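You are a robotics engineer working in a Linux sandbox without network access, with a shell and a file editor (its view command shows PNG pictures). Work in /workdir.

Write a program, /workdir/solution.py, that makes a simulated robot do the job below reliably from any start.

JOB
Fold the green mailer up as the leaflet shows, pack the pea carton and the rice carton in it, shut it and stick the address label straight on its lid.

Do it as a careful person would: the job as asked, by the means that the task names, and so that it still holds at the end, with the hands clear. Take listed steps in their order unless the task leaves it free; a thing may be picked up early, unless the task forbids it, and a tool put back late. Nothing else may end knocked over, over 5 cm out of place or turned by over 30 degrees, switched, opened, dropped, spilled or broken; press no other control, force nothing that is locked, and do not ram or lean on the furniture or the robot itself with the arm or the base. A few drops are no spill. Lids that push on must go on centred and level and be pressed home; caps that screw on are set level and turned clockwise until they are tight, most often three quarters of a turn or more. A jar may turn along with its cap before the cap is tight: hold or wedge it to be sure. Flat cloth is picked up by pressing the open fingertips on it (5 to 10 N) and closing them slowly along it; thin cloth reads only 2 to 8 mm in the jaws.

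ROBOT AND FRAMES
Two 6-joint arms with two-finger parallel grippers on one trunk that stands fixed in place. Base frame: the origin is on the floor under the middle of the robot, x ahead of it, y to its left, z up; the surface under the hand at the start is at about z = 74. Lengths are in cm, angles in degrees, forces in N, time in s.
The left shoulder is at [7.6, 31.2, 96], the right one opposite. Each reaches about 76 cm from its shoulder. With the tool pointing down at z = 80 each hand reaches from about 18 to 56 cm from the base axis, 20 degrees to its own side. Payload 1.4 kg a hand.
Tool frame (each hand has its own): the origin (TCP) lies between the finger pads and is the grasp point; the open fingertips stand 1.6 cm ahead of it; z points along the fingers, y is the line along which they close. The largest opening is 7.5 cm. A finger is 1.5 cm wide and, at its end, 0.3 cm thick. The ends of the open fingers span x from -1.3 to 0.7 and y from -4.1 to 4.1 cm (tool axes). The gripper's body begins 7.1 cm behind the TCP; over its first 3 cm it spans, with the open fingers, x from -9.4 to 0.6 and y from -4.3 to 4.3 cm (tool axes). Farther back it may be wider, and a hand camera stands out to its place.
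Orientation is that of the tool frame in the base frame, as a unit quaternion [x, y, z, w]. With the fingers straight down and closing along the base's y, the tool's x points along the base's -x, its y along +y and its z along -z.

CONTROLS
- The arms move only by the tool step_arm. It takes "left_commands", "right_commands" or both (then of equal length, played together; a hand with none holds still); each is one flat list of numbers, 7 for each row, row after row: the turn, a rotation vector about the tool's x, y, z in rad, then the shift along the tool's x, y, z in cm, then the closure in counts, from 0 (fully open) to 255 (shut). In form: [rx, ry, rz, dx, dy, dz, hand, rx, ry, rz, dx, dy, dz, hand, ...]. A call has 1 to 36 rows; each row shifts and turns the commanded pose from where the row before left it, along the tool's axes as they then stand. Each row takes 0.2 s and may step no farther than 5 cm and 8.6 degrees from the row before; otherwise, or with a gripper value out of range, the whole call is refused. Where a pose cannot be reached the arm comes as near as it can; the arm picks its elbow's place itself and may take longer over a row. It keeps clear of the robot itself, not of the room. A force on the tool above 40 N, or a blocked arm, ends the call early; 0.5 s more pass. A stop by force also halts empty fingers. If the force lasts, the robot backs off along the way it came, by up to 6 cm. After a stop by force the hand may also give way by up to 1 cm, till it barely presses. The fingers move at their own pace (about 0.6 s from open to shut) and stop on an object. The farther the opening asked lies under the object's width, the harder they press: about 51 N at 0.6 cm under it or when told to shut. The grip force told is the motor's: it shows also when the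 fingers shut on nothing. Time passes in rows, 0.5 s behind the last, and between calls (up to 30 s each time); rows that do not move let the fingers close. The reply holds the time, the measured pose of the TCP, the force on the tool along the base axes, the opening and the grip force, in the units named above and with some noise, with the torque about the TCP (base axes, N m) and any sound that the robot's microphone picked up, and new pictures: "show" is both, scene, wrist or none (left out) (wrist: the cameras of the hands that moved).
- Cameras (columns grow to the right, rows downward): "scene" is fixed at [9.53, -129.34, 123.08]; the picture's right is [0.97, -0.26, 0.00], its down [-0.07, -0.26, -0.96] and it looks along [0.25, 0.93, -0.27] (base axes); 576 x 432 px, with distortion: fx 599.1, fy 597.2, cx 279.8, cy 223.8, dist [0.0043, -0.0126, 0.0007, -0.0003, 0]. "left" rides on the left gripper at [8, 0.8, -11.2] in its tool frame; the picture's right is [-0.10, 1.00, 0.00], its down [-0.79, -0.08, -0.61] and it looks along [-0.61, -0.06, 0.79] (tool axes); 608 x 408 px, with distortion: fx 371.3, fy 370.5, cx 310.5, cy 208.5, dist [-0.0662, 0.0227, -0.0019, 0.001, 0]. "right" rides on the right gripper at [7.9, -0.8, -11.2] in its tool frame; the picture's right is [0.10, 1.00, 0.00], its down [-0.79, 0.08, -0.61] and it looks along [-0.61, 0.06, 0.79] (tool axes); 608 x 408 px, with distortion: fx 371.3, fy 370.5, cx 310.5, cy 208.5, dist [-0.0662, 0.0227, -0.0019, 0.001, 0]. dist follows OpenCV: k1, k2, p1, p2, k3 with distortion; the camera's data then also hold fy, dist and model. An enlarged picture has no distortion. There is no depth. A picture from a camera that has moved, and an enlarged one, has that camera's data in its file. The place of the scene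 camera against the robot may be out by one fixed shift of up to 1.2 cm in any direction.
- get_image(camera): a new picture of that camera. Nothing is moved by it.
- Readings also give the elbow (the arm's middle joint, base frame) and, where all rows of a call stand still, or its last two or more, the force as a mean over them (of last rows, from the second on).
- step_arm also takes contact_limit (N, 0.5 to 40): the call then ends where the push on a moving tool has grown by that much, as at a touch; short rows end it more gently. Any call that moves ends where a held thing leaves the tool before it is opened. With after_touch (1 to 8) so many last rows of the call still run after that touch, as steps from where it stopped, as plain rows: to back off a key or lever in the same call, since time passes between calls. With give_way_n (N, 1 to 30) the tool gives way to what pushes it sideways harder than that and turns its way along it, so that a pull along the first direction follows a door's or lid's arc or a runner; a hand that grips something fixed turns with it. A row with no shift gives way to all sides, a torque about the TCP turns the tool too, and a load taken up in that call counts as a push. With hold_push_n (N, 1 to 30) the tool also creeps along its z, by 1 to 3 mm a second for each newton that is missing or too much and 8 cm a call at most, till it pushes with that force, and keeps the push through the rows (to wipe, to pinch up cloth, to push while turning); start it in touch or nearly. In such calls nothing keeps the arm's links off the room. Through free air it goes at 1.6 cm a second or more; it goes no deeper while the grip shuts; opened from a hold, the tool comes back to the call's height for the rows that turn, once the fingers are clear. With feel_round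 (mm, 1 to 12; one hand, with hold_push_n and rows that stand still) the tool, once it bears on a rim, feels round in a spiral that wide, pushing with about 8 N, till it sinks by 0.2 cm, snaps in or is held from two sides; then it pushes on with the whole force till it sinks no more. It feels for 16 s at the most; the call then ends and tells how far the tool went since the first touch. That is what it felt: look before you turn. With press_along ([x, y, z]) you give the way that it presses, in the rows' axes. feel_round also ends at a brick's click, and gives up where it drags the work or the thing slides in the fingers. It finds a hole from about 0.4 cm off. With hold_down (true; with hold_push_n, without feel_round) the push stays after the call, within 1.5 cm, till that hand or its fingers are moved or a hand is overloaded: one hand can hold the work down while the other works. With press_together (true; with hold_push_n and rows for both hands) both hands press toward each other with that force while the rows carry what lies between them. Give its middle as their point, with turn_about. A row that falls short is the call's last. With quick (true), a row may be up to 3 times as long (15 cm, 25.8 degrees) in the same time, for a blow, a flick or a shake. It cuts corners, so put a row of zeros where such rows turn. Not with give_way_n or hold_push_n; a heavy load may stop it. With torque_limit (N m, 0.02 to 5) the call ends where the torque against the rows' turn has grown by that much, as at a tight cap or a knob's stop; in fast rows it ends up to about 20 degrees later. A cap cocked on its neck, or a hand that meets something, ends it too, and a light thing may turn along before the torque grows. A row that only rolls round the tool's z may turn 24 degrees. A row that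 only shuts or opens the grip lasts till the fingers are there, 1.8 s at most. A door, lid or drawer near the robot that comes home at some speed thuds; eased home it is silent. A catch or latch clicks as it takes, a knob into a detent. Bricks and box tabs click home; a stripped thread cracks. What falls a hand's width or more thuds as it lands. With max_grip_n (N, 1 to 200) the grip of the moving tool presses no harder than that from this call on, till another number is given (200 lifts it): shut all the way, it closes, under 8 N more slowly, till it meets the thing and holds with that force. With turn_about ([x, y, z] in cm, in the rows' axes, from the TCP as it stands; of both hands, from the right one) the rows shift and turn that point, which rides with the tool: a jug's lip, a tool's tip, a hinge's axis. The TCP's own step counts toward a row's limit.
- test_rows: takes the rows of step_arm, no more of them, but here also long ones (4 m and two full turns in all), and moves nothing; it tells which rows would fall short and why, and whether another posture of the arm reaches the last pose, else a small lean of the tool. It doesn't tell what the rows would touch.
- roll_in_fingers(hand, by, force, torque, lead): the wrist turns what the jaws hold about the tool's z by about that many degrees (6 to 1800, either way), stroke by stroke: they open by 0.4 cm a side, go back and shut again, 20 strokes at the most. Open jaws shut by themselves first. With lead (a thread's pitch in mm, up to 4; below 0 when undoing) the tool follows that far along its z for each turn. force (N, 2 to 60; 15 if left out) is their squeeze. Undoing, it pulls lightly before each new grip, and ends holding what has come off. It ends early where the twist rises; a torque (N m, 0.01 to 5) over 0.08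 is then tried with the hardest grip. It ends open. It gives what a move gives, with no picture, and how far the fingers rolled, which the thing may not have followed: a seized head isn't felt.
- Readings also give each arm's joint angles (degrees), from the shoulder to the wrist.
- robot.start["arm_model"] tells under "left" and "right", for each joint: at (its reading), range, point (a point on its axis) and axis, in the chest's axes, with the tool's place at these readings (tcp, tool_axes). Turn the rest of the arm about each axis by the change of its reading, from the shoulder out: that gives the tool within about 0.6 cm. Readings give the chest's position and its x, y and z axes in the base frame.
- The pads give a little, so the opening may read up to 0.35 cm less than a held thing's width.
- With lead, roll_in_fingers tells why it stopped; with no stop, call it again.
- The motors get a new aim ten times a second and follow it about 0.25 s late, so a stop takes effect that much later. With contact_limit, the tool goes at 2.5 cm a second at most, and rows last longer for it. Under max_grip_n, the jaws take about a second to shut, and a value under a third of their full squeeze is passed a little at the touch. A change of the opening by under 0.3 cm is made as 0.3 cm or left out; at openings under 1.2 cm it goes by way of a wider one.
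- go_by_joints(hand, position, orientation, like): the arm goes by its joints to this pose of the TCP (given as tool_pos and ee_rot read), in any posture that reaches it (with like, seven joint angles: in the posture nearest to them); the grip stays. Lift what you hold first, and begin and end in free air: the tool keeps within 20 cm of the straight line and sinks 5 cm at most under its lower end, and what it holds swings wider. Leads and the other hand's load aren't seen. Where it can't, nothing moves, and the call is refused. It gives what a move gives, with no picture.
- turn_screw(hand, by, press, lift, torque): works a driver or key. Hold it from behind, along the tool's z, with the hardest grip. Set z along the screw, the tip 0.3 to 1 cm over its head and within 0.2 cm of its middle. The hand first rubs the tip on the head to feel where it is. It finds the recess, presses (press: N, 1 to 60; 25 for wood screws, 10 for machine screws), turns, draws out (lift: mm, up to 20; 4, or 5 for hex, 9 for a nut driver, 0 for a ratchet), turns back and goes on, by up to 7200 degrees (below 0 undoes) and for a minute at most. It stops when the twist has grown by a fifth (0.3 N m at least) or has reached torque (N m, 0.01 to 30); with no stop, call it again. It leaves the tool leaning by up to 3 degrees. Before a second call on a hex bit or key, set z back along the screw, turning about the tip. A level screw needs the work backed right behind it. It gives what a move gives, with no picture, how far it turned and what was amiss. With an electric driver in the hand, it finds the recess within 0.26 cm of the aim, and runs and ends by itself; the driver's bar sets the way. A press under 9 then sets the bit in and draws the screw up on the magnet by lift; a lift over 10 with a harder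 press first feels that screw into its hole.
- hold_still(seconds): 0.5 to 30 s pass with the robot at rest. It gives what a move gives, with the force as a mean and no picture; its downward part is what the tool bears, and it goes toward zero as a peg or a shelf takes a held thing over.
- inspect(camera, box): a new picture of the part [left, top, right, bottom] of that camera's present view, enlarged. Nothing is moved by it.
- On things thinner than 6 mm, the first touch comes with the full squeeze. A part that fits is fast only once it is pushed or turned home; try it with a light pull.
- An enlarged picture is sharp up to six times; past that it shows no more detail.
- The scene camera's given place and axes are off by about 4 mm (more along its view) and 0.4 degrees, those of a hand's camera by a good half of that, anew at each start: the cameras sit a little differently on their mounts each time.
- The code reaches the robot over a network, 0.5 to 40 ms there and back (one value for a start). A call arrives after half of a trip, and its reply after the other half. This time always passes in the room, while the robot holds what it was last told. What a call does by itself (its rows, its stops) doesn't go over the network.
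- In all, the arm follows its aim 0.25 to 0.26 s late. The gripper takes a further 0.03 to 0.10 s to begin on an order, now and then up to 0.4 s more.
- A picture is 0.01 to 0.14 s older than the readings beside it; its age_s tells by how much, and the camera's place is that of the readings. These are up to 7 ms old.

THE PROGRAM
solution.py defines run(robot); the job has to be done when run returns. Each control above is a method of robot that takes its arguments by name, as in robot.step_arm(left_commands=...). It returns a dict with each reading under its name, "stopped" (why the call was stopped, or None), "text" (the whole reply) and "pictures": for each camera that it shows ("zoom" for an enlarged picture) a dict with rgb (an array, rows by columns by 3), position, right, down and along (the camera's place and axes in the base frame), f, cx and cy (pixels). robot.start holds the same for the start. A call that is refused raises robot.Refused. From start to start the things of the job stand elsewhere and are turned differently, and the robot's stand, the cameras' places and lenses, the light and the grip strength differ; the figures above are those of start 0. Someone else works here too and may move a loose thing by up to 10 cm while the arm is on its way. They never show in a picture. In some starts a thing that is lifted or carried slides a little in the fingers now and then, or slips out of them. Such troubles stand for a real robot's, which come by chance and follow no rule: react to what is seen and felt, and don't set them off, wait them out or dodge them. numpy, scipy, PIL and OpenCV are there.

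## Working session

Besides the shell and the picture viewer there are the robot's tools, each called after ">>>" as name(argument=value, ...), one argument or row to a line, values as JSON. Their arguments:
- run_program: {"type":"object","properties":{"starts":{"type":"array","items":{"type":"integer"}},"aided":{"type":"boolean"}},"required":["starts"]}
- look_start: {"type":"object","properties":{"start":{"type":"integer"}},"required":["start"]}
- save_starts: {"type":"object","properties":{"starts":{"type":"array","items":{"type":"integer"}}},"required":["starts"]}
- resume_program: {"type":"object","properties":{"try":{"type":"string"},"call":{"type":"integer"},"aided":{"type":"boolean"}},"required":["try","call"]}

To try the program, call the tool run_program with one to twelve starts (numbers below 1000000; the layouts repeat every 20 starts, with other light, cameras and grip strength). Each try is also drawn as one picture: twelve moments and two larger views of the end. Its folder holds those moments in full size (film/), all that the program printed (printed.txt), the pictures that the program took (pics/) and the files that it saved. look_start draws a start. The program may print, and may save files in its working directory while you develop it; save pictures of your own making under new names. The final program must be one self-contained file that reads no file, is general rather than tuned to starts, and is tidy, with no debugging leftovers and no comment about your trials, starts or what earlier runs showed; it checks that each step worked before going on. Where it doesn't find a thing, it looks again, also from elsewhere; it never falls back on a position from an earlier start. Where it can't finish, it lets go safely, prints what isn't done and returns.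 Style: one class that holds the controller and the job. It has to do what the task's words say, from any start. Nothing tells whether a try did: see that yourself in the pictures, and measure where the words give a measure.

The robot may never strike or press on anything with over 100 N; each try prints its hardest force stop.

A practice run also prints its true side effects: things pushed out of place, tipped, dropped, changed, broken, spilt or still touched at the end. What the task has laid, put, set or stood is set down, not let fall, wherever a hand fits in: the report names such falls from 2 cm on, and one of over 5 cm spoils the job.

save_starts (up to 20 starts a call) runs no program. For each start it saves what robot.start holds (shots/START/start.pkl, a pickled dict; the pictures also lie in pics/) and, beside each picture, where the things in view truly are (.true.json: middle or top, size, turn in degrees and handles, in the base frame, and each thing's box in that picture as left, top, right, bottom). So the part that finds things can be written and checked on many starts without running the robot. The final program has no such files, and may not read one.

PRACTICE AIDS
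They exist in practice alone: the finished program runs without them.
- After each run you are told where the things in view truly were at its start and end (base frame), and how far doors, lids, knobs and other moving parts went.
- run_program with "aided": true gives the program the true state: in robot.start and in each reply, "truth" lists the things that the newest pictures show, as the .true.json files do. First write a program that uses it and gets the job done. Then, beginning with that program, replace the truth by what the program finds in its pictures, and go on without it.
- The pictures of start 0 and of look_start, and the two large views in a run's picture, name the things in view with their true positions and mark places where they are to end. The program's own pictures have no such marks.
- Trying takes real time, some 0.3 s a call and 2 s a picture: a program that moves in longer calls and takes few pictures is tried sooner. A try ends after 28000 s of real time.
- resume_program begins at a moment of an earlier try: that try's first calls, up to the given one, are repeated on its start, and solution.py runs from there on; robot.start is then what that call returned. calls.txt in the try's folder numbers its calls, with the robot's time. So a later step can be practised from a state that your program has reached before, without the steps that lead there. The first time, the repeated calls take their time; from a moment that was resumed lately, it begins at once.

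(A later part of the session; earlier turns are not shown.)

```bash
cd /workdir; cat src/a_head.py src/b_ctrl.py
```

```text
"""Fold the green mailer up, pack the two cartons in it, shut it and stick the label on its lid.

Lengths are in cm, angles in degrees and forces in N. Most moves are given in the mailer's frame:
the origin lies on the table under the middle of its base, u points to the lid and v to the left.
They are written for the right hand and are mirrored for the left one.
"""
import re

import cv2
import numpy as np
from scipy.spatial.transform import Rotation

HANDS = ('left', 'right')
TABLE = 74.0
MIRROR = np.diag([1.0, -1.0, 1.0])

# The six joints: stiffness in N m/rad, the friction and the sag that a command has to lead by,
# and the most that they may turn in a row: in free air, and where the tip has to keep to its path.
JOINTS = [0, 1, 3, 4, 5, 6]
STIFFNESS = np.array([70, 75, 80, 11, 11, 10.0])
FRICTION = np.radians([0.21, 0.6, 0.5, 0.32, 0.38, 0.32])
SAG = np.radians([0, 0.05, -0.22, 0, 0, 0])
PACE = np.radians([[8, 8, 9, 13, 13, 15], [5, 4, 5, 10, 10, 12]])

# The calibration: for each arm six joint zeros, its camera's mount and the tool's shift in the home
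# posture; then the scene camera's pose. These are their spreads before anything is seen.
HOME = np.radians([0, 28, 82, 70, 90, 0])
SLOT = {'left': 0, 'right': 15, 'scene': 30}
SPREAD = np.array(2 * [0.6, 0.7, 0.8, 3, 1.8, 3, 0.2, 0.2, 0.2, 0.25, 0.25, 0.25, 0.15, 0.15, 0.15]
                  + [0.8, 0.8, 0.8, 0.4, 0.4, 0.4])

CARD_COLOUR = np.array([79.0, 117.0, 89.0])
CARTON = (9.5, 5.4, 2.8)
FEEDER_TOP = 8.4
LID_TOP = 5.6


def vec(*values):
    return np.array(values, float)


def sind(angle):
    return np.sin(np.radians(angle))


def cosd(angle):
    return np.cos(np.radians(angle))


def turn(axis, angle):
    """Matrix of a turn about a unit axis."""
    x, y, z = axis
    cross = np.array([[0, -z, y], [z, 0, -x], [-y, x, 0]], float)
    return np.eye(3) + sind(angle) * cross + (1 - cosd(angle)) * cross @ cross


def rx(angle):
    return turn((1, 0, 0), angle)


def ry(angle):
    return turn((0, 1, 0), angle)


def rz(angle):
    return turn((0, 0, 1), angle)


def spin(degrees):
    """Matrix of a rotation vector in degrees."""
    size = np.linalg.norm(degrees)
    return turn(degrees / size, size) if size > 1e-9 else np.eye(3)


def rotvec(matrix):
    """Rotation vector of a matrix, in radians."""
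    sine = vec(matrix[2, 1] - matrix[1, 2], matrix[0, 2] - matrix[2, 0], matrix[1, 0] - matrix[0, 1]) / 2
    size = np.linalg.norm(sine)
    if size < 1e-4:
        return Rotation.from_matrix(matrix).as_rotvec()
    return sine * np.arctan2(size, (np.trace(matrix) - 1) / 2) / size


def lean(forward=0.0, inward=0.0, yaw=0.0):
    """A hand that points down, turned by yaw (0: it closes along v), then tilted in and forward."""
    return ry(-forward) @ rx(inward) @ rz(yaw) @ np.diag([-1.0, 1.0, -1.0])


def via(point, axes, width=0.0, finger=0, rows=1, force=(0, 0, 0), tip=1.6):
    """A waypoint for the middle of the fingertips, or for the pad of the finger at tool y = +-1."""
    return dict(point=vec(*point), axes=axes, width=width, rows=rows, force=vec(*force),
                offset=vec(0, finger * width / 2, tip))


def face(outline):
    """The corners of a flat outline, points along its rim and the rim's direction at each."""
    corners = np.array([(u, v, 0) for u, v in outline], float)
    if np.cross(corners, np.roll(corners, -1, 0)).sum() < 0:
        corners = corners[::-1]
    points, along = [], []
    for a, b in zip(corners, np.roll(corners, -1, 0)):
        length = np.linalg.norm(b - a)
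        count = max(1, round(length / 0.7))
        points += [a + (b - a) * (i + 0.5) / count for i in range(count)]
        along += [(b - a) / length] * count
    return corners, np.array(points), np.array(along)


def rectangle(u0, u1, v0, v1):
    return [(u0, v0), (u1, v0), (u1, v1), (u0, v1)]


def blank():
    """The mailer's panels, lying flat: name -> (parent, point on the crease, its axis, face)."""
    def both_halves(half):
        return face(half + [(u, -v) for u, v in half[::-1]])

    panels = {
        'base': (None, vec(6.15, 0, 0), (0, 1, 0), face(rectangle(-6.15, 6.15, -10.3, 10.3))),
        'front': ('base', vec(-6.15, 0, 0), (0, 1, 0),
                  both_halves([(-10.45, 0.4), (-10.8, 0.9), (-11.48, 1.15), (-11.48, 10), (-6.15, 10)])),
        'back': ('base', vec(6.15, 0, 0), (0, -1, 0), face(rectangle(6.15, 11.5, -10, 10))),
        'lid': ('back', vec(11.5, 0, 0), (0, -1, 0), face(rectangle(11.5, 23.5, -9.3, 9.3))),
        'flap': ('lid', vec(23.5, 0, 0), (0, -1, 0),
                 both_halves([(28.15, 6.65), (27.42, 8.2), (26.1, 8.75), (23.5, 8.78)]))}
    ear = [(6.45, 10), (11.26, 10), (11.05, 13.3), (9.7, 15.78), (6.5, 15.79)]
    wing = [(11.82, 9.3), (22.8, 9.3), (21.26, 13.6), (16.76, 13.6), (14.15, 12.27), (12.36, 10.73)]
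    for side, sign in (('left ', 1), ('right ', -1)):
        for name, parent, crease, outline in (
                ('back ear', 'back', 10, ear),
                ('front ear', 'front', 10, [(-u, v) for u, v in ear]),
                ('wall', 'base', 10.3, rectangle(-6.2, 6.2, 10.3, 15.7)),
                ('top', side + 'wall', 15.7, rectangle(-5.87, 5.87, 15.7, 16.3)),
                ('inner', side + 'top', 16.3, [(-5.86, 16.3), (5.86, 16.3), (5.58, 21.5), (-5.58, 21.5)]),
                ('wing', 'lid', 9.3, wing)):
            panels[side + name] = (parent, vec(0, sign * crease, 0), (sign, 0, 0),
                                   face([(u, sign * v) for u, v in outline]))
    return panels


PANELS = blank()
CARTON_FACES = [(axes, offset, face(rectangle(-a / 2, a / 2, -b / 2, b / 2))) for axes, offset, a, b in (
    (np.eye(3), vec(0, 0, CARTON[2] / 2), CARTON[0], CARTON[1]),
    (rx(90), vec(0, CARTON[1] / 2, 0), CARTON[0], CARTON[2]),
    (rx(90), vec(0, -CARTON[1] / 2, 0), CARTON[0], CARTON[2]),
    (ry(90), vec(CARTON[0] / 2, 0, 0), CARTON[2], CARTON[1]),
    (ry(90), vec(-CARTON[0] / 2, 0, 0), CARTON[2], CARTON[1]))]
CONTENTS_FACE = face(rectangle(-5.2, 5.4, -7.8, 7.8))
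# The label's origin is the middle of the line where its loose end bends.
LABEL_FACE = face(rectangle(0, 6.15, -5, 5))
LABEL_END = face(rectangle(-3.05, 0, -5, 5))

# Outlines of what stands beside the blank: round the label's origin, and round the middle of the two cartons.
FEEDER, FEEDER_BOARD = rectangle(-0.75, 11.25, -6, 6), rectangle(-5.85, 26.15, -8.5, 8.5)
GOODS_BOARD, GOODS_LIP = rectangle(-16, 16, -8.5, 8.5), rectangle(15, 16, -8.5, 8.5)
# How far out along v the blank and the hands go, over u: at the height of a board, of its lip and of the feeder.
SWEEP_LOW = (-14, -9, -5, 5, 9, 14), (16, 21.6, 23.3, 23.3, 21.6, 16)
SWEEP_MIDDLE = (-22, -14, -9, 1, 5, 14), (16, 23, 26, 26, 24.6, 16)
SWEEP_HIGH = (-24, -12, 16, 24), (20, 26.8, 26.8, 20)

# A twist about this axis of the label peels it off the feeder.
TWIST_AXIS = vec(0.63, 0.454, -0.63)

# Where a hand waits: with its camera over the mailer, or out of the other hand's way.
PARK = via((-3, -19, 19), lean(8, 5, 80), 7.5)
ASIDE = via((-4, -25, 17), lean(10, 16, 75), 7.5)


class MailerJob:
    """The controller of both arms, the vision and the steps of the job."""

    def __init__(self, robot):
        self.robot = robot
        self.reading = robot.start
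        self.chain = {hand: self.read_chain(hand) for hand in HANDS}
        self.calibration = np.zeros(len(SPREAD))
        self.covariance = np.diag(SPREAD ** 2)
        self.gain = {camera: np.ones(3) for camera in SLOT}
        self.scene = robot.start['pictures']['scene']
        self.mailer = dict(x=42.0, y=0.0, z=0.15, yaw=0.0)
        self.loose = {}
        self.found = {}
        self.edge = None
        self.carrying = None
        self.heard = ''
        self.work, self.other = 'right', 'left'
        self.set_frame(self.mailer)
        self.aim, self.sent, self.joints, self.lead, self.friction, self.last = {}, {}, {}, {}, {}, {}
        self.unsure = set()
        for hand in HANDS:
            self.restart(hand)

    # ------------------------------------------------------------------ kinematics

    def read_chain(self, hand):
        model, chest = self.robot.start['arm_model'][hand], vec(*self.robot.start['chest position'])
        axes = np.array(model['axis'], float)[JOINTS]
        return dict(at=np.radians(model['at'])[JOINTS], range=np.radians(model['range'])[JOINTS],
                    points=np.array(model['point'])[JOINTS] + chest, tcp=chest + model['tcp'],
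                    axes=axes / np.linalg.norm(axes, axis=1)[:, None],
                    tool=Rotation.from_matrix(np.array(model['tool_axes']).T).as_matrix())

    def forward(self, hand, joints):
        """The tool's place and axes, and a point and the axis of each joint."""
        chain = self.chain[hand]
        turned, shift, points, axes = np.eye(3), np.zeros(3), [], []
        for point, axis, angle in zip(chain['points'], chain['axes'], np.degrees(joints - chain['at'])):
            points.append(turned @ point + shift)
            axes.append(turned @ axis)
            step = turn(axis, angle)
            shift = shift + turned @ (point - step @ point)
            turned = turned @ step
        return turned @ chain['tcp'] + shift, turned @ chain['tool'], np.array(points), np.array(axes)

    def inverse(self, hand, place, tool, joints, lead=0.0):
        """Joints that come nearest to a pose, and how far short they fall in cm and in degrees."""
        limits = self.chain[hand]['range'] + (self.zeros(hand) - lead)[:, None]
        low = limits[:, 0] + np.radians([3, 3, 26, 2.5, 3, 3])
        high = limits[:, 1] - np.radians([3, 3, 3, 2.5, 3, 3])
        joints, place = np.clip(joints, low, high), place - self.shift(hand)
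        for _ in range(30):
            at, axes, points, joint_axes = self.forward(hand, joints)
            error = np.r_[place - at, 6 * rotvec(tool @ axes.T)]
            jacobian = np.vstack([np.cross(joint_axes, at - points).T, 6 * joint_axes.T])
            damping = (0.2 + 12 * min(np.linalg.norm(error), 1)) * np.eye(6)
            for _ in range(2):
                step = np.linalg.solve(jacobian.T @ jacobian + damping, jacobian.T @ error)
                blocked = ((joints <= low) & (step < 0)) | ((joints >= high) & (step > 0))
                if not blocked.any():
                    break
                jacobian[:, blocked] = 0
            size = np.abs(step).max()
            joints = np.clip(joints + step * 0.3 / max(size, 0.3), low, high)
            if size < 2e-3:
                break
        return joints, np.linalg.norm(error[:3]), np.degrees(np.linalg.norm(error[3:]) / 6)

    def shortfall(self, hand, waypoint):
        """How badly the arm misses a waypoint, and the joints that it would take."""
        goal = self.in_base(hand, waypoint)
        way = goal['place'] - self.chain[hand]['points'][0]
        joints = np.r_[np.arctan2(way[1], way[0]) * self.chain[hand]['axes'][0][2], HOME[1:]]
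        for _ in range(4):
            joints, cm, degrees = self.inverse(hand, goal['place'], goal['axes'], joints)
        return cm + degrees / 3, joints

    def zeros(self, hand):
        return np.radians(self.calibration[SLOT[hand]:SLOT[hand] + 6])

    def shift(self, hand):
        """What has to be added to the tool's place that the true joints give."""
        drift = self.forward(hand, HOME + self.zeros(hand))[0] - self.forward(hand, HOME)[0]
        return self.calibration[SLOT[hand] + 12:SLOT[hand] + 15] - drift

    def slopes(self, hand, joints):
        """How the tool shifts, in cm, and turns for a degree at each joint."""
        tcp, _, points, axes = self.forward(hand, joints + self.zeros(hand))
        return np.vstack([np.radians(np.cross(axes, tcp - points)).T, axes.T])

    def read_joints(self, hand):
        return np.radians(self.reading[hand + '_joint angles'])[JOINTS]

    def read_pose(self, hand):
        return vec(*self.reading[hand + '_tool_pos']), Rotation.from_quat(self.reading[hand + '_ee_rot']).as_matrix()

    def pose(self, hand):
        """Where the tool truly is: its reading, corrected by the calibration."""
        place, axes = self.read_pose(hand)
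        read = self.forward(hand, self.read_joints(hand))
        true = self.forward(hand, self.read_joints(hand) + self.zeros(hand))
        return place + true[0] - read[0] + self.shift(hand), true[1] @ read[1].T @ axes

    # ------------------------------------------------------------------ motion

    def set_frame(self, thing, z=0.0):
        self.origin, self.axes = vec(thing['x'], thing['y'], TABLE + z), rz(thing['yaw'])

    def use(self, hand):
        self.work, self.other = hand, HANDS[hand == 'left']

    def in_base(self, hand, waypoint):
        if 'place' in waypoint:
            return waypoint
        side = MIRROR if hand == 'left' else np.eye(3)
        axes, offset = self.axes @ side @ waypoint['axes'] @ side, side @ waypoint['offset']
        return dict(waypoint, axes=axes, offset=offset, force=self.axes @ side @ waypoint['force'],
                    place=self.origin + self.axes @ side @ waypoint['point'] - axes @ offset)

    def local(self, hand, point):
        """A point of the base frame in the terms of this hand's waypoints."""
        return (MIRROR if hand == 'left' else np.eye(3)) @ self.axes.T @ (point - self.origin)

    def tip(self, hand=None):
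        """Where the point of the hand is that its last waypoint was given for."""
        hand = hand or self.work
        place, axes = self.pose(hand)
        return self.local(hand, place + axes @ self.aim[hand]['offset'])

    def width(self, hand=None):
        return self.reading[(hand or self.work) + '_width']

    def restart(self, hand, sent=None):
        """Plan on from where the hand stands."""
        place, axes = self.pose(hand)
        before = self.aim.get(hand, dict(width=self.width(hand), offset=vec(0, 0, 1.6)))
        self.aim[hand] = dict(before, place=place, axes=axes, force=np.zeros(3), rows=1)
        self.sent[hand] = sent or self.read_pose(hand)
        self.joints[hand] = self.last[hand] = self.read_joints(hand) + self.zeros(hand)
        self.lead[hand], self.friction[hand] = np.zeros(6), np.zeros(6)
        self.unsure.add(hand)

    def command(self, hand, goal):
        """The pose to ask for so that the soft arm comes to the goal and pushes with its force."""
        joints = self.inverse(hand, goal['place'], goal['axes'], self.joints[hand], self.lead[hand])[0]
        place, axes, points, joint_axes = self.forward(hand, joints)
        levers = np.cross(joint_axes, place + axes @ goal['offset'] - points)
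        spring = levers @ goal['force'] / 100 / STIFFNESS
        spring /= max(1, np.linalg.norm(spring @ levers) / 8.5, np.linalg.norm(spring @ joint_axes) / 0.26)
        self.friction[hand] = np.clip(self.friction[hand] + (joints + spring - self.last[hand]) / 0.007, -1, 1)
        self.joints[hand], self.last[hand] = joints, joints + spring
        self.lead[hand] = spring + self.friction[hand] * FRICTION + SAG
        return self.forward(hand, joints + self.lead[hand] - self.zeros(hand))[:2]

    def plan(self, ways):
        """Rows for each hand, and the waypoint that each row leads to."""
        rows, leads_to = {hand: [] for hand in ways}, []
        for index in range(max(len(way) for way in ways.values())):
            count, legs = 1, {}
            for hand, way in ways.items():
                start, end = self.aim[hand], way[min(index, len(way) - 1)]
                twist = np.degrees(rotvec(start['axes'].T @ end['axes']))
                legs[hand], self.aim[hand] = (start, end, twist), end
                shift = end['place'] - start['place']
                lands = (end['place'] + end['axes'] @ end['offset'])[2] < TABLE + 1.3
                count = int(np.ceil(max(count, end['rows'] if index < len(way) else 1, np.linalg.norm(twist) / 7,
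                                        np.linalg.norm(shift) / 3, -shift[2] * lands / 0.7,
                                        np.linalg.norm(end['force'] - start['force']) / 5)))
            for part in np.arange(1, count + 1) / count:
                steps, before = {}, dict(self.last)
                for hand, (start, end, twist) in legs.items():
                    goal = {key: start[key] + part * (end[key] - start[key])
                            for key in ('place', 'width', 'offset', 'force')}
                    place, axes = self.command(hand, dict(goal, axes=start['axes'] @ spin(part * twist)))
                    steps[hand] = (place - self.sent[hand][0], rotvec(self.sent[hand][1].T @ axes),
                                   round(255 * (1 - np.clip(goal['width'], 0, 7.5) / 7.5)))
                split = 1 + int(max(max(np.linalg.norm(shift) / 4.8, np.linalg.norm(twist) / 0.145,
                                        np.max(abs(self.last[hand] - before[hand]) / PACE[int(legs[hand][1]['rows'] > 1)]))
                                    for hand, (shift, twist, _) in steps.items()))
                leads_to += [index] * split
                for hand, (shift, twist, closure) in steps.items():
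                    for _ in range(split):
                        place, axes = self.sent[hand]
                        rows[hand].append([*twist / split, *axes.T @ shift / split, closure])
                        self.sent[hand] = place + shift / split, axes @ spin(np.degrees(twist / split))
        return rows, leads_to

    def move(self, work=(), other=(), grip=None, resumed=0, **named):
        """Take the hands through their waypoints together.

        After a jolt a hand that holds the work presses again, a little less, and the move goes on more
        slowly. Raises RuntimeError where that doesn't help.
        """
        named = {**named, **{hand: way for hand, way in ((self.work, work), (self.other, other)) if way}}
        ways = {hand: [self.in_base(hand, point) for point in way] for hand, way in named.items()}
        rows, leads_to = self.plan(ways)
        for first in range(0, len(leads_to), 36):
            order = {hand + '_commands': np.ravel(rows[hand][first:first + 36]).tolist() for hand in ways}
            self.reading = self.robot.step_arm(show='none', **order, **({'max_grip_n': grip} if grip else {}))
            self.heard += self.reading['text']
            stopped = self.reading['stopped']
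            short = re.search(r'out of reach.*?row (\d+)', self.reading['text'])
            if not stopped and not short:
                continue
            holding = {hand: self.aim[hand] for hand in HANDS if hand not in ways}
            row = short if not stopped else re.search(r'row (\d+)', stopped)
            row = min(first + (int(row.group(1)) - 1 if row else 0), len(leads_to) - 1)
            for hand in ways:
                self.restart(hand)
                self.aim[hand]['width'] = 7.5 * (1 - rows[hand][row][6] / 255)
            for hand in holding if stopped else ():
                self.restart(hand)
            if resumed > 2 or stopped and ('blocked' in stopped or 'left the tool' in stopped and self.carrying):
                raise RuntimeError(stopped or 'a pose is out of reach')
            for hand, aim in holding.items():
                if stopped and aim['force'].any():
                    self.move(resumed=resumed + 1, **{hand: [dict(aim, rows=5, force=0.85 * aim['force'])]})
            index = leads_to[row] + (not stopped)
            if index <= leads_to[-1]:
                rest = {hand: way[min(index, len(way) - 1):] for hand, way in ways.items()}
                self.move(grip=grip, resumed=resumed + 1,
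                          **{hand: [dict(way[0], rows=way[0]['rows'] + 2)] + way[1:] for hand, way in rest.items()})
            return

    def is_free(self, hand, way):
        """Whether the robot finds that the arm can pass the waypoints without meeting itself."""
        rows, (place, axes) = [], self.sent[hand]
        for goal in (self.in_base(hand, point) for point in way):
            rows += [*rotvec(axes.T @ goal['axes']), *axes.T @ (goal['place'] - place), 0]
            place, axes = goal['place'], goal['axes']
        return 'would meet' not in self.robot.test_rows(**{hand + '_commands': [float(x) for x in rows]})['text']

    def both(self, way):
        self.move(left=way, right=way)

    def wait(self, seconds):
        self.reading = self.robot.hold_still(seconds=seconds)

    def resync(self):
        """In free air, give each hand whose commanded pose is in doubt an absolute one."""
        for hand in sorted(self.unsure):
            place, axes = self.read_pose(hand)
            place = place + vec(0, 0, 0.5)
            try:
                self.reading = self.robot.go_by_joints(
                    hand=hand, position=place.tolist(), like=list(self.reading[hand + '_joint angles']),
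                    orientation=Rotation.from_matrix(axes).as_quat().tolist())
            except self.robot.Refused:
                continue
            self.restart(hand, (place, axes))
            self.unsure.discard(hand)

    def rise(self, hand, height=14.0, back=0.0, width=None):
        """Waypoints that take the push off a hand, draw it back along its fingers and lift it."""
        place, axes = self.pose(hand)
        here = dict(self.aim[hand], place=place, axes=axes, force=np.zeros(3), rows=3)
        here['width'] = here['width'] if width is None else width
        place = place - back * axes[:, 2] + vec(0, 0, 1.5)
        high = vec(place[0], place[1], max(place[2], TABLE + height))
        return [here, dict(here, place=place, rows=2), dict(here, place=high, rows=1)]

    def park(self):
        """Take both hands up beside the mailer, from where their cameras see it."""
        x, y, yaw = (self.mailer[key] for key in ('x', 'y', 'yaw'))
        self.set_frame(dict(x=np.clip(x, 36, 44), y=np.clip(y, -12, 12), yaw=np.clip(yaw, -8, 8)))
        self.both([PARK])
        self.resync()
        self.set_frame(self.mailer)

    def retreat(self):
        """Let go of whatever is pinched and get clear of the work."""
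        for _ in range(2):
            try:
                self.move(grip=200, **{hand: self.rise(hand, 19, 4, min(7.5, self.width(hand) + 1.5))
                                       for hand in HANDS})
                self.carrying = None
                return self.park()
            except (RuntimeError, self.robot.Refused):
                for hand in HANDS:
                    self.restart(hand)

    def press(self, hand, point, axes, force, above=9.0):
        """Come down on a point with shut fingers and keep pushing on it."""
        point = vec(*point)
        self.move(**{hand: [via(point + (0, 0, above), axes), via(point + (0, 0, 2), axes)]})
        self.move(**{hand: [via(point, axes, rows=3), via(point, axes, rows=5, force=(0, 0, -force))]})
```

```bash
cd /workdir; cat tools/lg.sh; tools/lg.sh 101_start118 296 350 200
```

```text
#!/bin/bash
# lg.sh run from to : log lines of calls from..to
awk -v a=$2 -v b=$3 '{n=substr($1,2)+0} n>=a && n<=b' /workdir/runs/$1/log.txt | sed 's/  */ /g; s/\[ /[/g; s/\. / /g; s/\.\]/]/g; s/ w0.00g[0-9]*//g; s/(the readings.*//' | cut -c1-${4:-210}
[298] LOOK True err 0.09 0.24 -0.4 b=0 || true fw=89? bw=89? lbe=90? lfe=90 lw=90 lt=87 li=92 lG=53 rbe=90 rfe=90 rw=90 rt=91 ri=89 rG=93 | 40.5 -3.4 -1
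[299] see_wings L[-3.9 -25 17.1] d[0.1 0 0.1] F[2 2 1] w7.51g0 a0 R[-3.8 -1.9 22.9] d[0.2 0.1 -0.1] F[-2 -3 -2] w7.45g0 a0 >> rG=93
[300] LOOK True err -0.09 0.34 -1.2 lid=-3 lG=54 rG=94 b=0 || true fw=89 bw=89? lbe=90? lfe=90? lw=90 lt=87 li=92 lG=53 rbe=90? rfe=90 rw=90? rt=91 ri=89 rG=93 | 40.5 -3.4 -1
[301] see_wings R[-4.9 -14.9 21.1] d[0.1 0.1 0.1] F[4 2 1] w7.45g0 a0 
[301] DONE fold_wing r fw=89? bw=89? lbe=90? lfe=90? lw=90? lt=87? li=92? lG=53? rbe=90? rfe=90? rw=90? rt=91? ri=89? rG=93? | 40.5 -3.4 -1
[301] STEP 12 fold_wing l 0 t 653.0 real 1235
[302] hold_carton L[0.2 -24.1 17.2] d[0.2 -0.1 0.2] F[-2 1 0] w4.03g0 a0 R[-2.6 -6.2 13 ] d[0.4 -0 0 ] F[-4 -3 -1] a0 
[303] hold_carton.press R[-1.8 -3.3 5.1] d[0.2 0.1 0 ] F[0 -1 3] a0 
[304] hold_carton.press R[-2 -3.6 3.1] d[-0 -0.2 -0 ] F[-2 0 18] a1 
[305] fold_wing L[5 -5.9 13.4] d[0.1 0.4 0.7] F[0 -2 0] w1.40g1 a1 
[307] fold_wing L[3.1 -15.5 13 ] d[0.1 -0.1 0.3] F[-6 1 0] w5.24g0 a0 
[308] fold_wing R[-1.8 -3.6 12.7] d[0.2 -0 0.1] F[0 0 -3] a0 
[309] park.both L[-2.8 -19 19.3] d[0.2 -0 0.3] F[0 -1 -2] w7.51g0 a0 R[-2.7 -19 19.2] d[0.3 -0 0.2] F[1 2 -1] w7.47g0 a0 
[312] LOOK True err 0.01 0.15 -0.7 b=0 || true fw=89? bw=89? lbe=90? lfe=90 lw=90 lt=87 li=92 lG=90 rbe=90 rfe=90 rw=90 rt=91 ri=89 rG=93 | 40.5 -3.4 -1
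[313] see_wings L[-3.8 -1.9 23.2] d[0.2 0.1 0.2] F[-2 -4 -2] w7.51g0 a0 R[-3.8 -25.1 17.1] d[0.2 -0.1 0.1] F[2 1 1] w7.47g0 a0 >> lG=90
[314] LOOK True err -0.11 -0.37 0.6 lid=-4 lG=87 rG=94 b=0 || true fw=90 bw=89? lbe=90? lfe=90? lw=90? lt=87 li=92? lG=90 rbe=90? rfe=90? rw=90 rt=91 ri=89 rG=93 | 40.5 -3.4 -1
[315] see_wings L[-5 -15 21.1] d[-0 0 0.1] F[1 -1 0] w7.51g0 a1 
[315] DONE fold_wing l fw=90? bw=89? lbe=90? lfe=90? lw=90? lt=87? li=92? lG=90? rbe=90? rfe=90? rw=90? rt=91? ri=89? rG=93? | 40.5 -3.4 -1
[315] STEP 13 crease_flap 0 t 682.1 real 1286
[316] hold_carton L[2.1 -22.2 21.1] d[0.1 -0.2 0.1] F[-4 0 -1] w5.00g0 a0 R[-2.8 -6.2 13.2] d[0.2 0 0.2] F[-4 -4 -1] a0 
[317] hold_carton.press R[-1.8 -3.4 5.2] d[0.2 0 0.1] F[2 0 3] a0 
[318] hold_carton.press R[-2.1 -3.6 3.1] d[-0.1 -0.2 -0 ] F[-2 -3 16] a1 
[319] crease_flap L[6.4 -6.1 20.7] d[0.2 0.1 0.4] F[-5 -2 0] w0.22g55 a1 
[320] crease_flap L[9.7 -6.4 16.5] d[0.3 -0.2 0.1] F[-1 -2 6] w0.20g55 a1 
[322] crease_flap L[3.1 -6.2 19.2] d[0.2 -0 0.3] F[2 0 -1] w0.20g55 a1 
[323] crease_flap L[3.6 -12.1 19.4] d[0.2 0.1 0.3] F[3 2 -2] w3.04g0 a1 
[324] crease_flap R[-1.8 -3.7 12.7] d[0.2 -0.1 0.1] F[0 -1 -3] a0 
[325] park.both L[-2.8 -19 19.3] d[0.2 -0 0.3] F[-4 -3 -2] w7.51g0 a0 R[-2.8 -19 19.1] d[0.2 -0 0.1] F[0 1 -2] w7.51g0 a0 
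[328] LOOK True err 0.07 0.12 -0.6 tf=62 lid=-4 b=0 || true fw=90? bw=89? tf=58 lbe=90? lfe=90 lw=90 lt=87 li=92 lG=90 rbe=90? rfe=90 rw=90 rt=91 ri=89 rG=93 | 40.5 -3.4 -1
[328] DONE crease_flap fw=90? bw=89? tf=58 lbe=90? lfe=90 lw=90 lt=87 li=92 lG=90 rbe=90? rfe=90 rw=90 rt=91 ri=89 rG=93 | 40.5 -3.4 -1
[328] STEP 14 shut_lid 0 t 710.6 real 1352
[329] carry_lid L[3.7 -2.2 17.7] d[0.3 -0.2 0.7] F[-2 -2 8] w4.09g0 a1 R[-3.8 -25 17 ] d[0.2 -0 0 ] F[3 1 0] w7.51g0 a0 >> tf=92
[330] carry_lid L[0.2 -2.2 16.4] d[-2.1 -0.2 -0 ] F[6 2 8] w3.13g1 a5 >> lid=21
[331] carry_lid L[-2 -2.7 12.8] d[-0.6 -0.7 -1.1] F[0 0 3] w3.44g1 a3 >> x=42.3 yaw=-5 lid=45 tf=86 pea [42.2, -6.6, 75.7]174.0/0 rice[42.3, 1.2, 75.7]175.0/0
[332] carry_lid L[-2.1 -2.9 10.5] d[1.3 -0.9 -0.6] F[3 1 3] w3.44g1 a3 >> x=43.7 yaw=-8 lid=57 tf=82 pea [43.4, -6.7, 75.7]171.0/0 rice[44.0, 1.2, 75.7]172.0/0
[333] carry_lid L[-2.9 -2.9 9.6] d[1.2 -0.9 -0.3] F[4 1 2] w3.44g0 a3 >> lid=61 tf=75
[335] LOOK True err 0.15 -0.04 0.6 b=0 || true fw=90 bw=91 lid=61 tf=75 lbe=90 lfe=90 lw=90 lt=87 li=92 lG=90 rbe=90? rfe=90 rw=90? rt=91 ri=89? rG=93 | 43.7 -3.4 -8
[336] carry_lid L[-3.7 -2.4 6.8] d[1.3 -0.4 0.7] F[-3 -1 3] w3.76g0 a3 >> x=46.8 y=-4.4 yaw=-13 lid=72 pea [46.0, -7.7, 75.7]166.0/0 rice[47.3, 0.1, 75.7]167.0/0
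[337] carry_lid L[-4.2 -2.3 6 ] d[0.8 -0.3 0.3] F[-2 -2 4] w3.78g1 a2 >> lid=76 tf=70
[338] carry_lid L[-4.5 -2.4 5.1] d[0.5 -0.4 0 ] F[-1 0 4] w3.76g1 a1 >> lid=80 tf=62
[339] shut_lid R[-2.8 -6.7 7 ] d[-0.3 -0.4 -0.5] F[0 -2 4] a2 
[340] shut_lid L[-3.9 -25.1 17.1] d[0.1 -0.1 0.1] F[1 0 0] w7.51g0 a0 
[341] shut_lid R[-3 -6.9 5.8] d[-0.5 -0.6 0.2] F[-2 -2 22] a2 >> fw=92 lid=87 tf=34
[342] shut_lid R[-2.8 -6.7 12.7] d[0.1 0.2 0 ] F[-1 1 -2] a1 >> lid=54 tf=48
[343] park.both L[-2.9 -18.9 19.2] d[0.1 0.1 0.2] F[-2 -1 -2] w7.51g0 a0 R[-2.7 -19.1 19.1] d[0.3 -0.1 0.1] F[-4 -1 -3] w7.51g0 a0 
[346] LOOK True err 0.14 0.15 -0.4 lid=54 tf=48 b=0 || true fw=91 bw=91 lid=53 tf=50 lbe=90? lfe=90? lw=90 lt=87 li=92? lG=90 rbe=90? rfe=90? rw=90 rt=90 ri=89? rG=93 | 46.8 -4.5 -12
[346] FAILED shut_lid fw=91 bw=91 lid=53 tf=50 lbe=90? lfe=90? lw=90 lt=87 li=92? lG=90 rbe=90? rfe=90? rw=90 rt=90 ri=89? rG=93 | 46.8 -4.5 -12
[346] STEP 14 shut_lid 1 t 741.5 real 1444
[347] lift_lid L[-3.8 -14 15.3] d[0.2 0 0.3] F[-6 -1 -2] a1 R[-9.8 -14 19.1] d[0.2 -0 0.1] F[1 -1 0] a0 
[348] lift_lid.press L[-3.2 -10 8 ] d[-0.2 -0 0.4] F[1 -1 3] a0 
[349] lift_lid.press L[-5.6 -11.4 2 ] d[-2.6 -1.4 -3.6] F[-1 0 2] a7 >> y=-5.0 lid=69 pea [46.3, -8.3, 75.7]166.0/0
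[350] lift_lid R[10.4 0.2 17.4] d[0.3 0.2 0.1] F[-4 -3 0] a0 >> x=47.1 rice[47.7, -0.4, 75.7]167.0/0
```

```bash
cd /workdir; for s in 100 103 104 107 110 111 113 115 117; do echo "== $s"; awk '/STEP 14 shut_lid/{p=1} /STEP 15/{p=0} p' runs/101_start$s/log.txt | grep -v "park.both\|STEP" | sed 's/  */ /g; s/\[ /[/g; s/\. / /g; s/\.\]/]/g; s/ w0.00g[0-9]*//g; s/(the readings.*//; s/ pea \[.*//; s/ rice\[.*//; s/[lr][bf]e=[0-9?]* //g; s/[lr][wti]=[0-9?]* //g; s/carry_lid //; s/ [LR]\[[^]]*\] d\[[^]]*\] F\[[^]]*\] w7.[45][0-9]g[0-9] a[0-9]//' | grep -v "LOOK\|shut_lid [LR]\[[^]]*\] d\[[^]]*\] F\[[^]]*\] a[0-9] $" | cut -c1-150; done
```

```text
== 100
[302] L[2 -2.4 15.9] d[-0.3 -0.4 -0.7] F[0 1 4] w4.00g0 a1 >> tf=116
[303] STOP stopped in row 3 (left hand): the held thing left the tool; the commanded pose is now the measured one
[304] move L[0.7 -2.3 14.8] d[-0.1 -0.3 -1 ] F[4 1 6] w3.10g4 a1 >> tf=127 lid=12
[304] L[0.7 -2.3 14.8] d[-0.1 -0.3 -1 ] F[4 1 6] w3.10g4 a1 
[305] L[-0.2 -2.3 14.1] d[1.1 -0.3 0 ] F[4 2 4] w3.29g4 a3 >> lid=16
[306] L[-0.7 -2.2 13.6] d[1.1 -0.2 0.3] F[3 -1 5] w3.35g3 a2 
[307] L[-1.5 -2.2 13 ] d[0.8 -0.2 0.2] F[5 0 5] w3.44g4 a2 >> lid=26
[308] L[-3.1 -2.2 11.6] d[-0.1 -0.2 -0.2] F[4 2 4] w3.44g4 a1 >> lid=40
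[311] L[-4.1 -2.4 9.5] d[0.1 -0.4 -0.3] F[3 2 2] w3.44g4 a1 >> lid=54
[312] L[-4.7 -2.5 7.5] d[0.2 -0.5 0.1] F[-1 -1 4] w3.41g2 a1 >> lid=65
[313] L[-4.4 -2.5 5.7] d[0.6 -0.5 0.3] F[-2 -1 5] w3.78g3 a2 >> x=42.7 yaw=1 tf=116 lid=74
[314] L[-4.5 -2.5 5.3] d[0.5 -0.5 0.2] F[-1 -1 6] w3.81g3 a2 
[315] shut_lid R[-2.8 -6.5 7.8] d[-0.3 -0.2 0.3] F[0 0 6] a1 >> lid=78
[316] shut_lid >> tf=97
[317] shut_lid R[-3.3 -7 5.3] d[-0.8 -0.7 -0.3] F[-1 -1 21] a3 >> tf=89 lid=91
[324] DONE shut_lid fw=89 bw=91? lid=91 tf=89 lG=90 rG=92 | 42.7 -3.6 1
== 103
[296] R[2.2 -1.9 16.3] d[-0.3 0.1 -0.4] F[4 0 5] w4.15g1 a1 >> x=40.9 tf=116 lid=5
[297] R[0.8 -1.9 15.3] d[-0.3 0.1 -0.6] F[2 0 3] w3.04g4 a1 >> tf=123 lid=11
[298] R[-0.2 -2 14.4] d[1 0 0.2] F[5 1 5] w3.36g1 a2 >> lid=16
[299] R[-0.6 -2 13.7] d[1.1 0 0.3] F[-1 0 4] w3.36g2 a3 >> tf=129
[300] R[-1 -1.9 13.1] d[1.2 0.1 0.2] F[2 -1 5] w3.48g3 a3 >> lid=23
[301] R[-1.7 -1.9 12.5] d[0.9 0.1 0.1] F[1 -2 6] w3.48g4 a2 >> lid=28
[302] R[-3.3 -2 11.1] d[-0.1 0 -0.4] F[5 1 4] w3.48g4 a1 >> lid=43
[305] R[-4.3 -2.1 8.8] d[0.1 -0.1 -0.4] F[3 3 2] w3.48g4 a0 >> lid=57
[306] R[-4.7 -2.1 6.4] d[0.2 -0.1 -0.3] F[-1 0 4] w3.48g3 a1 >> lid=70
[307] R[-4.1 -2 5.6] d[0.9 -0 0.4] F[0 0 4] w3.83g3 a2 >> x=41.8 tf=121 lid=74
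[308] R[-4.3 -1.9 5.2] d[0.6 0.1 0.1] F[0 -1 4] w3.86g4 a2 
[309] shut_lid L[-2.7 -6.6 7.5] d[-0.2 -0.3 0 ] F[-1 -2 7] a1 >> lid=79
[310] shut_lid 
[312] shut_lid L[-3.1 -6.5 12.5] d[0.1 0.3 -0.2] F[0 -1 -3] a1 >> tf=99
[316] FAILED shut_lid fw=89 bw=91 lid=78 tf=99 lG=91 rG=92 | 41.8 -4.0 1
[318] shut_lid 
[319] shut_lid R[-3.3 -6.8 5.5] d[-0.8 -0.5 -0.1] F[-2 -1 21] a2 >> tf=89 lid=91
[324] DONE shut_lid fw=89 bw=91 lid=91 tf=88 lG=91 rG=92 | 41.8 -4.0 1
== 104
[301] R[3.3 -2.1 17.1] d[0 -0.1 0.2] F[3 -1 8] w4.02g1 a1 >> tf=107
[302] R[0.3 -2.2 15.5] d[-1.7 -0.2 -0.8] F[4 1 6] w3.16g1 a5 >> tf=114 lid=16
[303] R[-0.5 -2.2 13.9] d[1.1 -0.2 0 ] F[2 1 6] w3.47g0 a2 >> tf=126
[304] R[-0.7 -2.2 13.2] d[1.3 -0.2 0.2] F[1 -1 7] w3.51g1 a2 >> tf=130 lid=22
[305] R[-1.3 -2.1 12.7] d[1.1 -0.1 0.1] F[-1 -1 6] w3.51g2 a2 >> lid=26
[306] R[-1.9 -2.2 12.1] d[1 -0.2 0.1] F[1 0 5] w3.55g4 a2 >> lid=31
[307] R[-3.2 -2.2 10.9] d[0.2 -0.2 -0.3] F[4 1 4] w3.55g4 a1 >> lid=43
[310] R[-4.2 -2.2 8.7] d[0.2 -0.2 -0.5] F[4 3 1] w3.55g4 a1 >> tf=126 lid=57
[311] R[-4.6 -2.3 6.5] d[0.3 -0.3 -0.2] F[0 0 6] w3.55g3 a1 >> lid=69
[312] R[-4.2 -2.3 5.2] d[0.8 -0.3 0.1] F[-3 -1 6] w3.90g3 a2 >> x=42.2 tf=117 lid=75
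[314] shut_lid 
[316] shut_lid L[-3 -6.9 13 ] d[0.1 0.1 0.3] F[-1 -2 -2] a1 >> tf=98
[320] FAILED shut_lid fw=89 bw=91 lid=78 tf=98 lG=90 rG=91 | 42.3 -5.3 2
[321] shut_lid L[-3 -6.6 7.1] d[-0.5 -0.3 -0.4] F[-5 -2 4] a2 >> lid=82
[322] shut_lid 
[323] shut_lid L[-3.4 -7.2 5.4] d[-0.9 -0.9 -0.2] F[-2 -2 20] a3 >> tf=89 lid=91
[328] DONE shut_lid fw=89 bw=91 lid=91 tf=89 lG=90 rG=91 | 42.2 -5.2 2
== 107
[328] R[2.3 -1.9 16.4] d[-0.5 0.1 -0.4] F[4 0 6] w4.08g1 a1 >> lid=6 tf=112
[329] R[0.5 -1.9 15.3] d[-0.6 0.1 -0.6] F[1 1 5] w3.04g3 a1 >> lid=13 tf=117
[330] R[-0.4 -1.9 14.3] d[1 0.1 0.3] F[3 0 5] w3.35g1 a3 >> lid=18 tf=122
[331] R[-1 -1.9 13.4] d[1 0.1 0.2] F[5 1 6] w3.38g3 a3 >> lid=23 tf=127
[332] R[-1.5 -1.9 12.7] d[1 0.1 0.2] F[2 0 5] w3.48g3 a3 
[333] R[-2.3 -1.9 11.9] d[0.7 0.1 0.1] F[3 0 5] w3.51g4 a3 >> lid=33
[334] R[-3.6 -1.9 10.5] d[0.1 0.1 -0.2] F[4 2 5] w3.51g4 a1 >> lid=45
[337] R[-4.4 -2 8.3] d[0.1 0 -0.3] F[2 2 3] w3.51g4 a1 >> lid=58
[338] R[-4.3 -2.1 6.1] d[0.6 -0.1 -0.2] F[0 0 3] w3.59g4 a2 >> x=41.6 lid=70 tf=122
[339] R[-4.4 -2.1 5.2] d[0.5 -0.1 0.1] F[-2 -1 4] w3.95g3 a2 >> lid=75 tf=114
[340] shut_lid L[-2.6 -6.4 7.9] d[-0.1 -0.1 0.4] F[-3 -3 7] a1 >> x=42.0
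[341] shut_lid >> y=-4.3 lid=80 tf=97
[342] shut_lid L[-3.4 -6.8 5.3] d[-0.9 -0.5 -0.3] F[-1 -2 22] a3 >> lid=91 tf=89
[347] DONE shut_lid fw=89 bw=91 lid=91 tf=89 lG=92 rG=89 | 41.9 -4.2 0
== 110
[301] L[2.9 -2 16.4] d[-0.3 0 -0.5] F[2 0 5] w4.11g0 a1 >> tf=118
[302] L[1.2 -2 15.5] d[-0.5 0 -0.7] F[4 0 4] w3.06g3 a2 >> lid=9 tf=122
[303] L[0.3 -2 14.7] d[1.1 0 0.2] F[2 1 5] w3.12g1 a2 >> bw=92 lid=14 tf=126
[304] L[-0.1 -2 14.1] d[1.3 0 0.4] F[4 1 6] w3.17g2 a3 
[305] L[-0.7 -1.9 13.5] d[1.1 0.1 0.1] F[2 -1 3] w3.39g5 a2 >> x=41.9 lid=19 tf=133
[306] L[-1.5 -2 12.8] d[0.8 0 0.1] F[4 0 6] w3.67g2 a2 >> lid=24
[307] L[-2.7 -1.9 11.8] d[0.3 0.1 -0.1] F[3 2 6] w3.54g3 a1 >> lid=34
[308] L[-4 -2 9.8] d[-0 0 -0.4] F[4 3 5] w3.54g3 a1 >> lid=49
[311] L[-4.3 -2.1 7.7] d[0.4 -0.1 -0.5] F[1 0 1] w3.55g4 a1 >> lid=62 tf=129
[312] L[-4.4 -2.2 5.6] d[0.6 -0.2 -0.1] F[0 0 5] w3.65g3 a1 >> lid=74
[313] shut_lid R[-3 -6.4 7.5] d[-0.5 -0.1 0 ] F[-1 -1 6] a1 >> lid=80
[314] shut_lid 
[316] shut_lid R[-3.1 -6.6 12.9] d[0.1 -0 0.2] F[0 0 -2] a1 >> tf=99
[320] FAILED shut_lid fw=90 bw=91 lid=78 tf=99 lG=90 rG=91 | 41.9 -2.3 2
[322] shut_lid 
[323] shut_lid R[-3.2 -6.9 5.5] d[-0.7 -0.6 -0.1] F[-1 -1 20] a3 >> lid=91 tf=89
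[328] DONE shut_lid fw=89 bw=91 lid=91 tf=89 lG=90 rG=91 | 41.9 -2.3 2
== 111
[307] R[2 -2.1 16.3] d[-0.6 -0.1 -0.4] F[2 0 7] w4.12g0 a2 >> tf=112 lid=8
[308] R[0.7 -2.1 15.3] d[-0.1 -0.1 -0.5] F[3 2 5] w3.25g3 a1 >> bw=92 tf=119
[309] R[0.1 -2.1 14.3] d[1.2 -0.1 0.1] F[1 0 5] w3.30g1 a3 >> tf=127 lid=16
[310] R[-0.3 -2 14 ] d[1.2 -0 0.4] F[2 1 6] w3.31g3 a3 
[311] R[-1.1 -2 13.4] d[0.8 0 0.2] F[3 0 5] w3.46g4 a2 >> lid=23
[312] R[-2.1 -2 12.5] d[0.5 0 0.1] F[2 0 7] w3.46g4 a1 >> lid=32
[313] R[-3.8 -2.1 10.6] d[-0.3 -0.1 -0.5] F[5 1 5] w3.48g4 a1 >> tf=123 lid=48
[316] R[-4.6 -2.1 8.1] d[0 -0.1 -0.4] F[-1 2 1] w3.46g3 a0 >> lid=63
[317] R[-4.2 -2.3 6 ] d[0.8 -0.3 0.2] F[-1 1 3] w3.56g3 a2 >> x=41.0 lid=73
[318] R[-4.3 -2.2 5.4] d[0.7 -0.2 0.2] F[-1 -1 5] w3.90g3 a2 >> tf=114
[319] shut_lid L[-2.9 -6.6 7.8] d[-0.4 -0.3 0.3] F[-1 0 6] a1 >> lid=78
[320] shut_lid >> y=-5.2 tf=97
[321] shut_lid L[-3.6 -7.1 5.2] d[-1.1 -0.8 -0.4] F[-1 -1 20] a3 >> tf=89 lid=91
[326] DONE shut_lid fw=89 bw=91 lid=91 tf=89 lG=91 rG=92 | 41.1 -5.0 0
== 113
[315] L[2.8 -2.2 17 ] d[-0 -0.2 0.2] F[6 3 8] w4.08g0 a1 >> tf=109 lid=5
[316] L[0.7 -2.2 15.5] d[-0.9 -0.2 -0.6] F[8 4 6] w3.19g2 a3 >> tf=118 lid=12
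[317] L[0.1 -2.2 14.4] d[1.3 -0.2 0.1] F[4 2 6] w3.24g1 a2 >> tf=128
[318] L[-0.4 -2.1 13.9] d[1.2 -0.1 0.3] F[4 1 6] w3.26g3 a2 >> lid=19
[319] L[-0.9 -2.1 13.3] d[1.1 -0.1 0.2] F[3 1 5] w3.43g3 a2 >> tf=132
[320] L[-1.6 -2.1 12.7] d[0.9 -0.1 0.1] F[4 1 5] w3.43g3 a2 >> lid=28
[321] L[-3.4 -2.2 11.1] d[-0.2 -0.2 -0.5] F[4 2 4] w3.46g4 a1 >> tf=128 lid=44
[324] L[-4.2 -2.2 8.6] d[0.2 -0.2 -0.5] F[4 4 0] w3.46g4 a1 >> lid=59
[325] L[-4.6 -2.3 6.3] d[0.4 -0.3 -0.3] F[-1 0 5] w3.53g3 a1 >> lid=71
[326] L[-4.1 -2.1 5.5] d[0.9 -0.1 0.4] F[-3 -2 6] w3.89g3 a2 >> x=43.1 tf=119
[327] L[-4.3 -2.1 5.4] d[0.7 -0.1 0.2] F[-2 0 5] w3.89g4 a2 >> lid=75
[329] shut_lid 
[331] shut_lid R[-3.1 -6.9 12.9] d[0 -0 0.2] F[0 0 -3] a1 >> tf=98
[335] FAILED shut_lid fw=89 bw=91? lid=78 tf=98 lG=92 rG=92 | 43.2 -3.8 0
[336] shut_lid R[-3 -6.8 7.1] d[-0.5 -0.5 -0.4] F[-1 -1 3] a2 >> lid=81
[337] shut_lid 
[338] shut_lid R[-3.3 -7.1 5.2] d[-0.8 -0.8 -0.4] F[-2 -1 19] a3 >> tf=89 lid=91
[343] DONE shut_lid fw=89 bw=91 lid=91 tf=89 lG=92 rG=92 | 43.2 -3.8 0
== 115
[310] R[2.4 -2.2 16.6] d[-0.6 -0.2 -0.2] F[2 1 6] w4.09g1 a2 >> x=41.0 yaw=2 tf=112
[311] R[0.5 -2.1 15.8] d[-0.7 -0.1 -0.2] F[5 1 6] w3.26g3 a2 >> lid=12
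[312] R[-0.2 -2.2 14.3] d[1 -0.2 0.1] F[3 0 5] w3.29g2 a2 >> tf=126 lid=17
[313] R[-0.4 -2.2 13.7] d[1.4 -0.2 0.4] F[4 0 5] w3.36g2 a3 >> tf=132
[314] R[-0.8 -2.1 13.4] d[1.2 -0.1 0.3] F[4 0 6] w3.40g3 a3 
[315] R[-1.5 -2.2 12.9] d[0.9 -0.2 0.2] F[4 1 4] w3.56g4 a2 >> lid=25
[316] R[-3.3 -2.2 11.6] d[-0.3 -0.2 -0.4] F[6 1 5] w3.56g3 a1 >> tf=126 lid=41
[319] R[-4.3 -2.4 9.1] d[-0.1 -0.4 -0.4] F[3 2 2] w3.54g3 a1 >> lid=56
[320] R[-4.9 -2.4 6.8] d[-0 -0.4 -0.1] F[-1 1 6] w3.53g3 a1 >> lid=68
[321] R[-4.3 -2.4 5.7] d[0.7 -0.4 0.5] F[-1 0 4] w3.89g3 a1 >> x=42.0 tf=118 lid=74
[322] R[-4.4 -2.3 5.5] d[0.5 -0.3 0.4] F[0 -1 4] w3.91g4 a2 
[323] R[-4.5 -2.3 5.4] d[0.5 -0.3 0.3] F[1 0 4] w3.91g4 a1 
[324] shut_lid L[-2.9 -6.6 7.9] d[-0.4 -0.3 0.4] F[-3 -2 8] a1 >> lid=78
[325] shut_lid 
[327] shut_lid L[-3.6 -6.5 12.8] d[-0.2 0.2 0.1] F[0 -1 -2] a1 >> tf=98
[331] FAILED shut_lid fw=89 bw=91 lid=78 tf=98 lG=90 rG=90 | 42.0 -4.1 3
[333] shut_lid 
[334] shut_lid L[-3.7 -7.1 5.4] d[-1.2 -0.8 -0.2] F[-1 -2 20] a3 >> tf=89 lid=91
[339] DONE shut_lid fw=89 bw=91 lid=91 tf=88 lG=90 rG=90 | 41.9 -4.0 3
== 117
[301] L[2.4 -2 16.5] d[-0.2 -0 -0.2] F[3 1 6] w4.06g0 a1 >> x=41.1 tf=113 lid=5
[302] STOP stopped in row 3 (left hand): the held thing left the tool; the commanded pose is now the measured one
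[303] move L[0.6 -2.1 15.1] d[-0.6 -0.1 -0.8] F[-3 -1 5] w3.30g4 a2 >> tf=121 lid=12
[303] L[0.6 -2.1 15.1] d[-0.6 -0.1 -0.8] F[-3 -1 5] w3.30g4 a2 
[304] L[-0.2 -2 14.2] d[1 -0 0.1] F[7 2 6] w3.40g2 a2 >> tf=125 lid=18
[305] L[-0.8 -2 13.8] d[1 -0 0.5] F[1 -1 5] w3.43g2 a2 
[306] L[-1.3 -2 13.2] d[1 -0 0.4] F[3 0 8] w3.43g3 a2 >> lid=25
[307] L[-2.3 -2 12.2] d[0.5 -0 0.1] F[5 1 7] w3.46g3 a1 >> lid=34
[308] L[-3.6 -2.2 10.5] d[0.1 -0.2 -0.3] F[2 1 4] w3.46g3 a1 >> lid=48
[311] L[-4.4 -2.3 8.3] d[0.2 -0.3 -0.3] F[2 2 2] w3.46g4 a1 >> lid=61
[312] L[-4.7 -2.3 6.2] d[0.3 -0.3 0 ] F[-2 0 5] w3.53g3 a1 >> lid=71
[313] L[-4.5 -2.2 5.5] d[0.5 -0.2 0.3] F[-1 0 4] w3.89g3 a2 >> x=41.7 tf=115 lid=75
[314] shut_lid R[-2.9 -6.5 7.7] d[-0.4 -0.2 0.2] F[-1 -1 7] a1 >> yaw=-2
[315] shut_lid >> tf=97 lid=80
[316] shut_lid R[-3.6 -7.1 5 ] d[-1.1 -0.8 -0.6] F[0 -1 19] a3 >> tf=89 lid=91
[323] DONE shut_lid fw=89 bw=91 lid=91 tf=89 lG=89 rG=92 | 41.7 -3.8 -2
```

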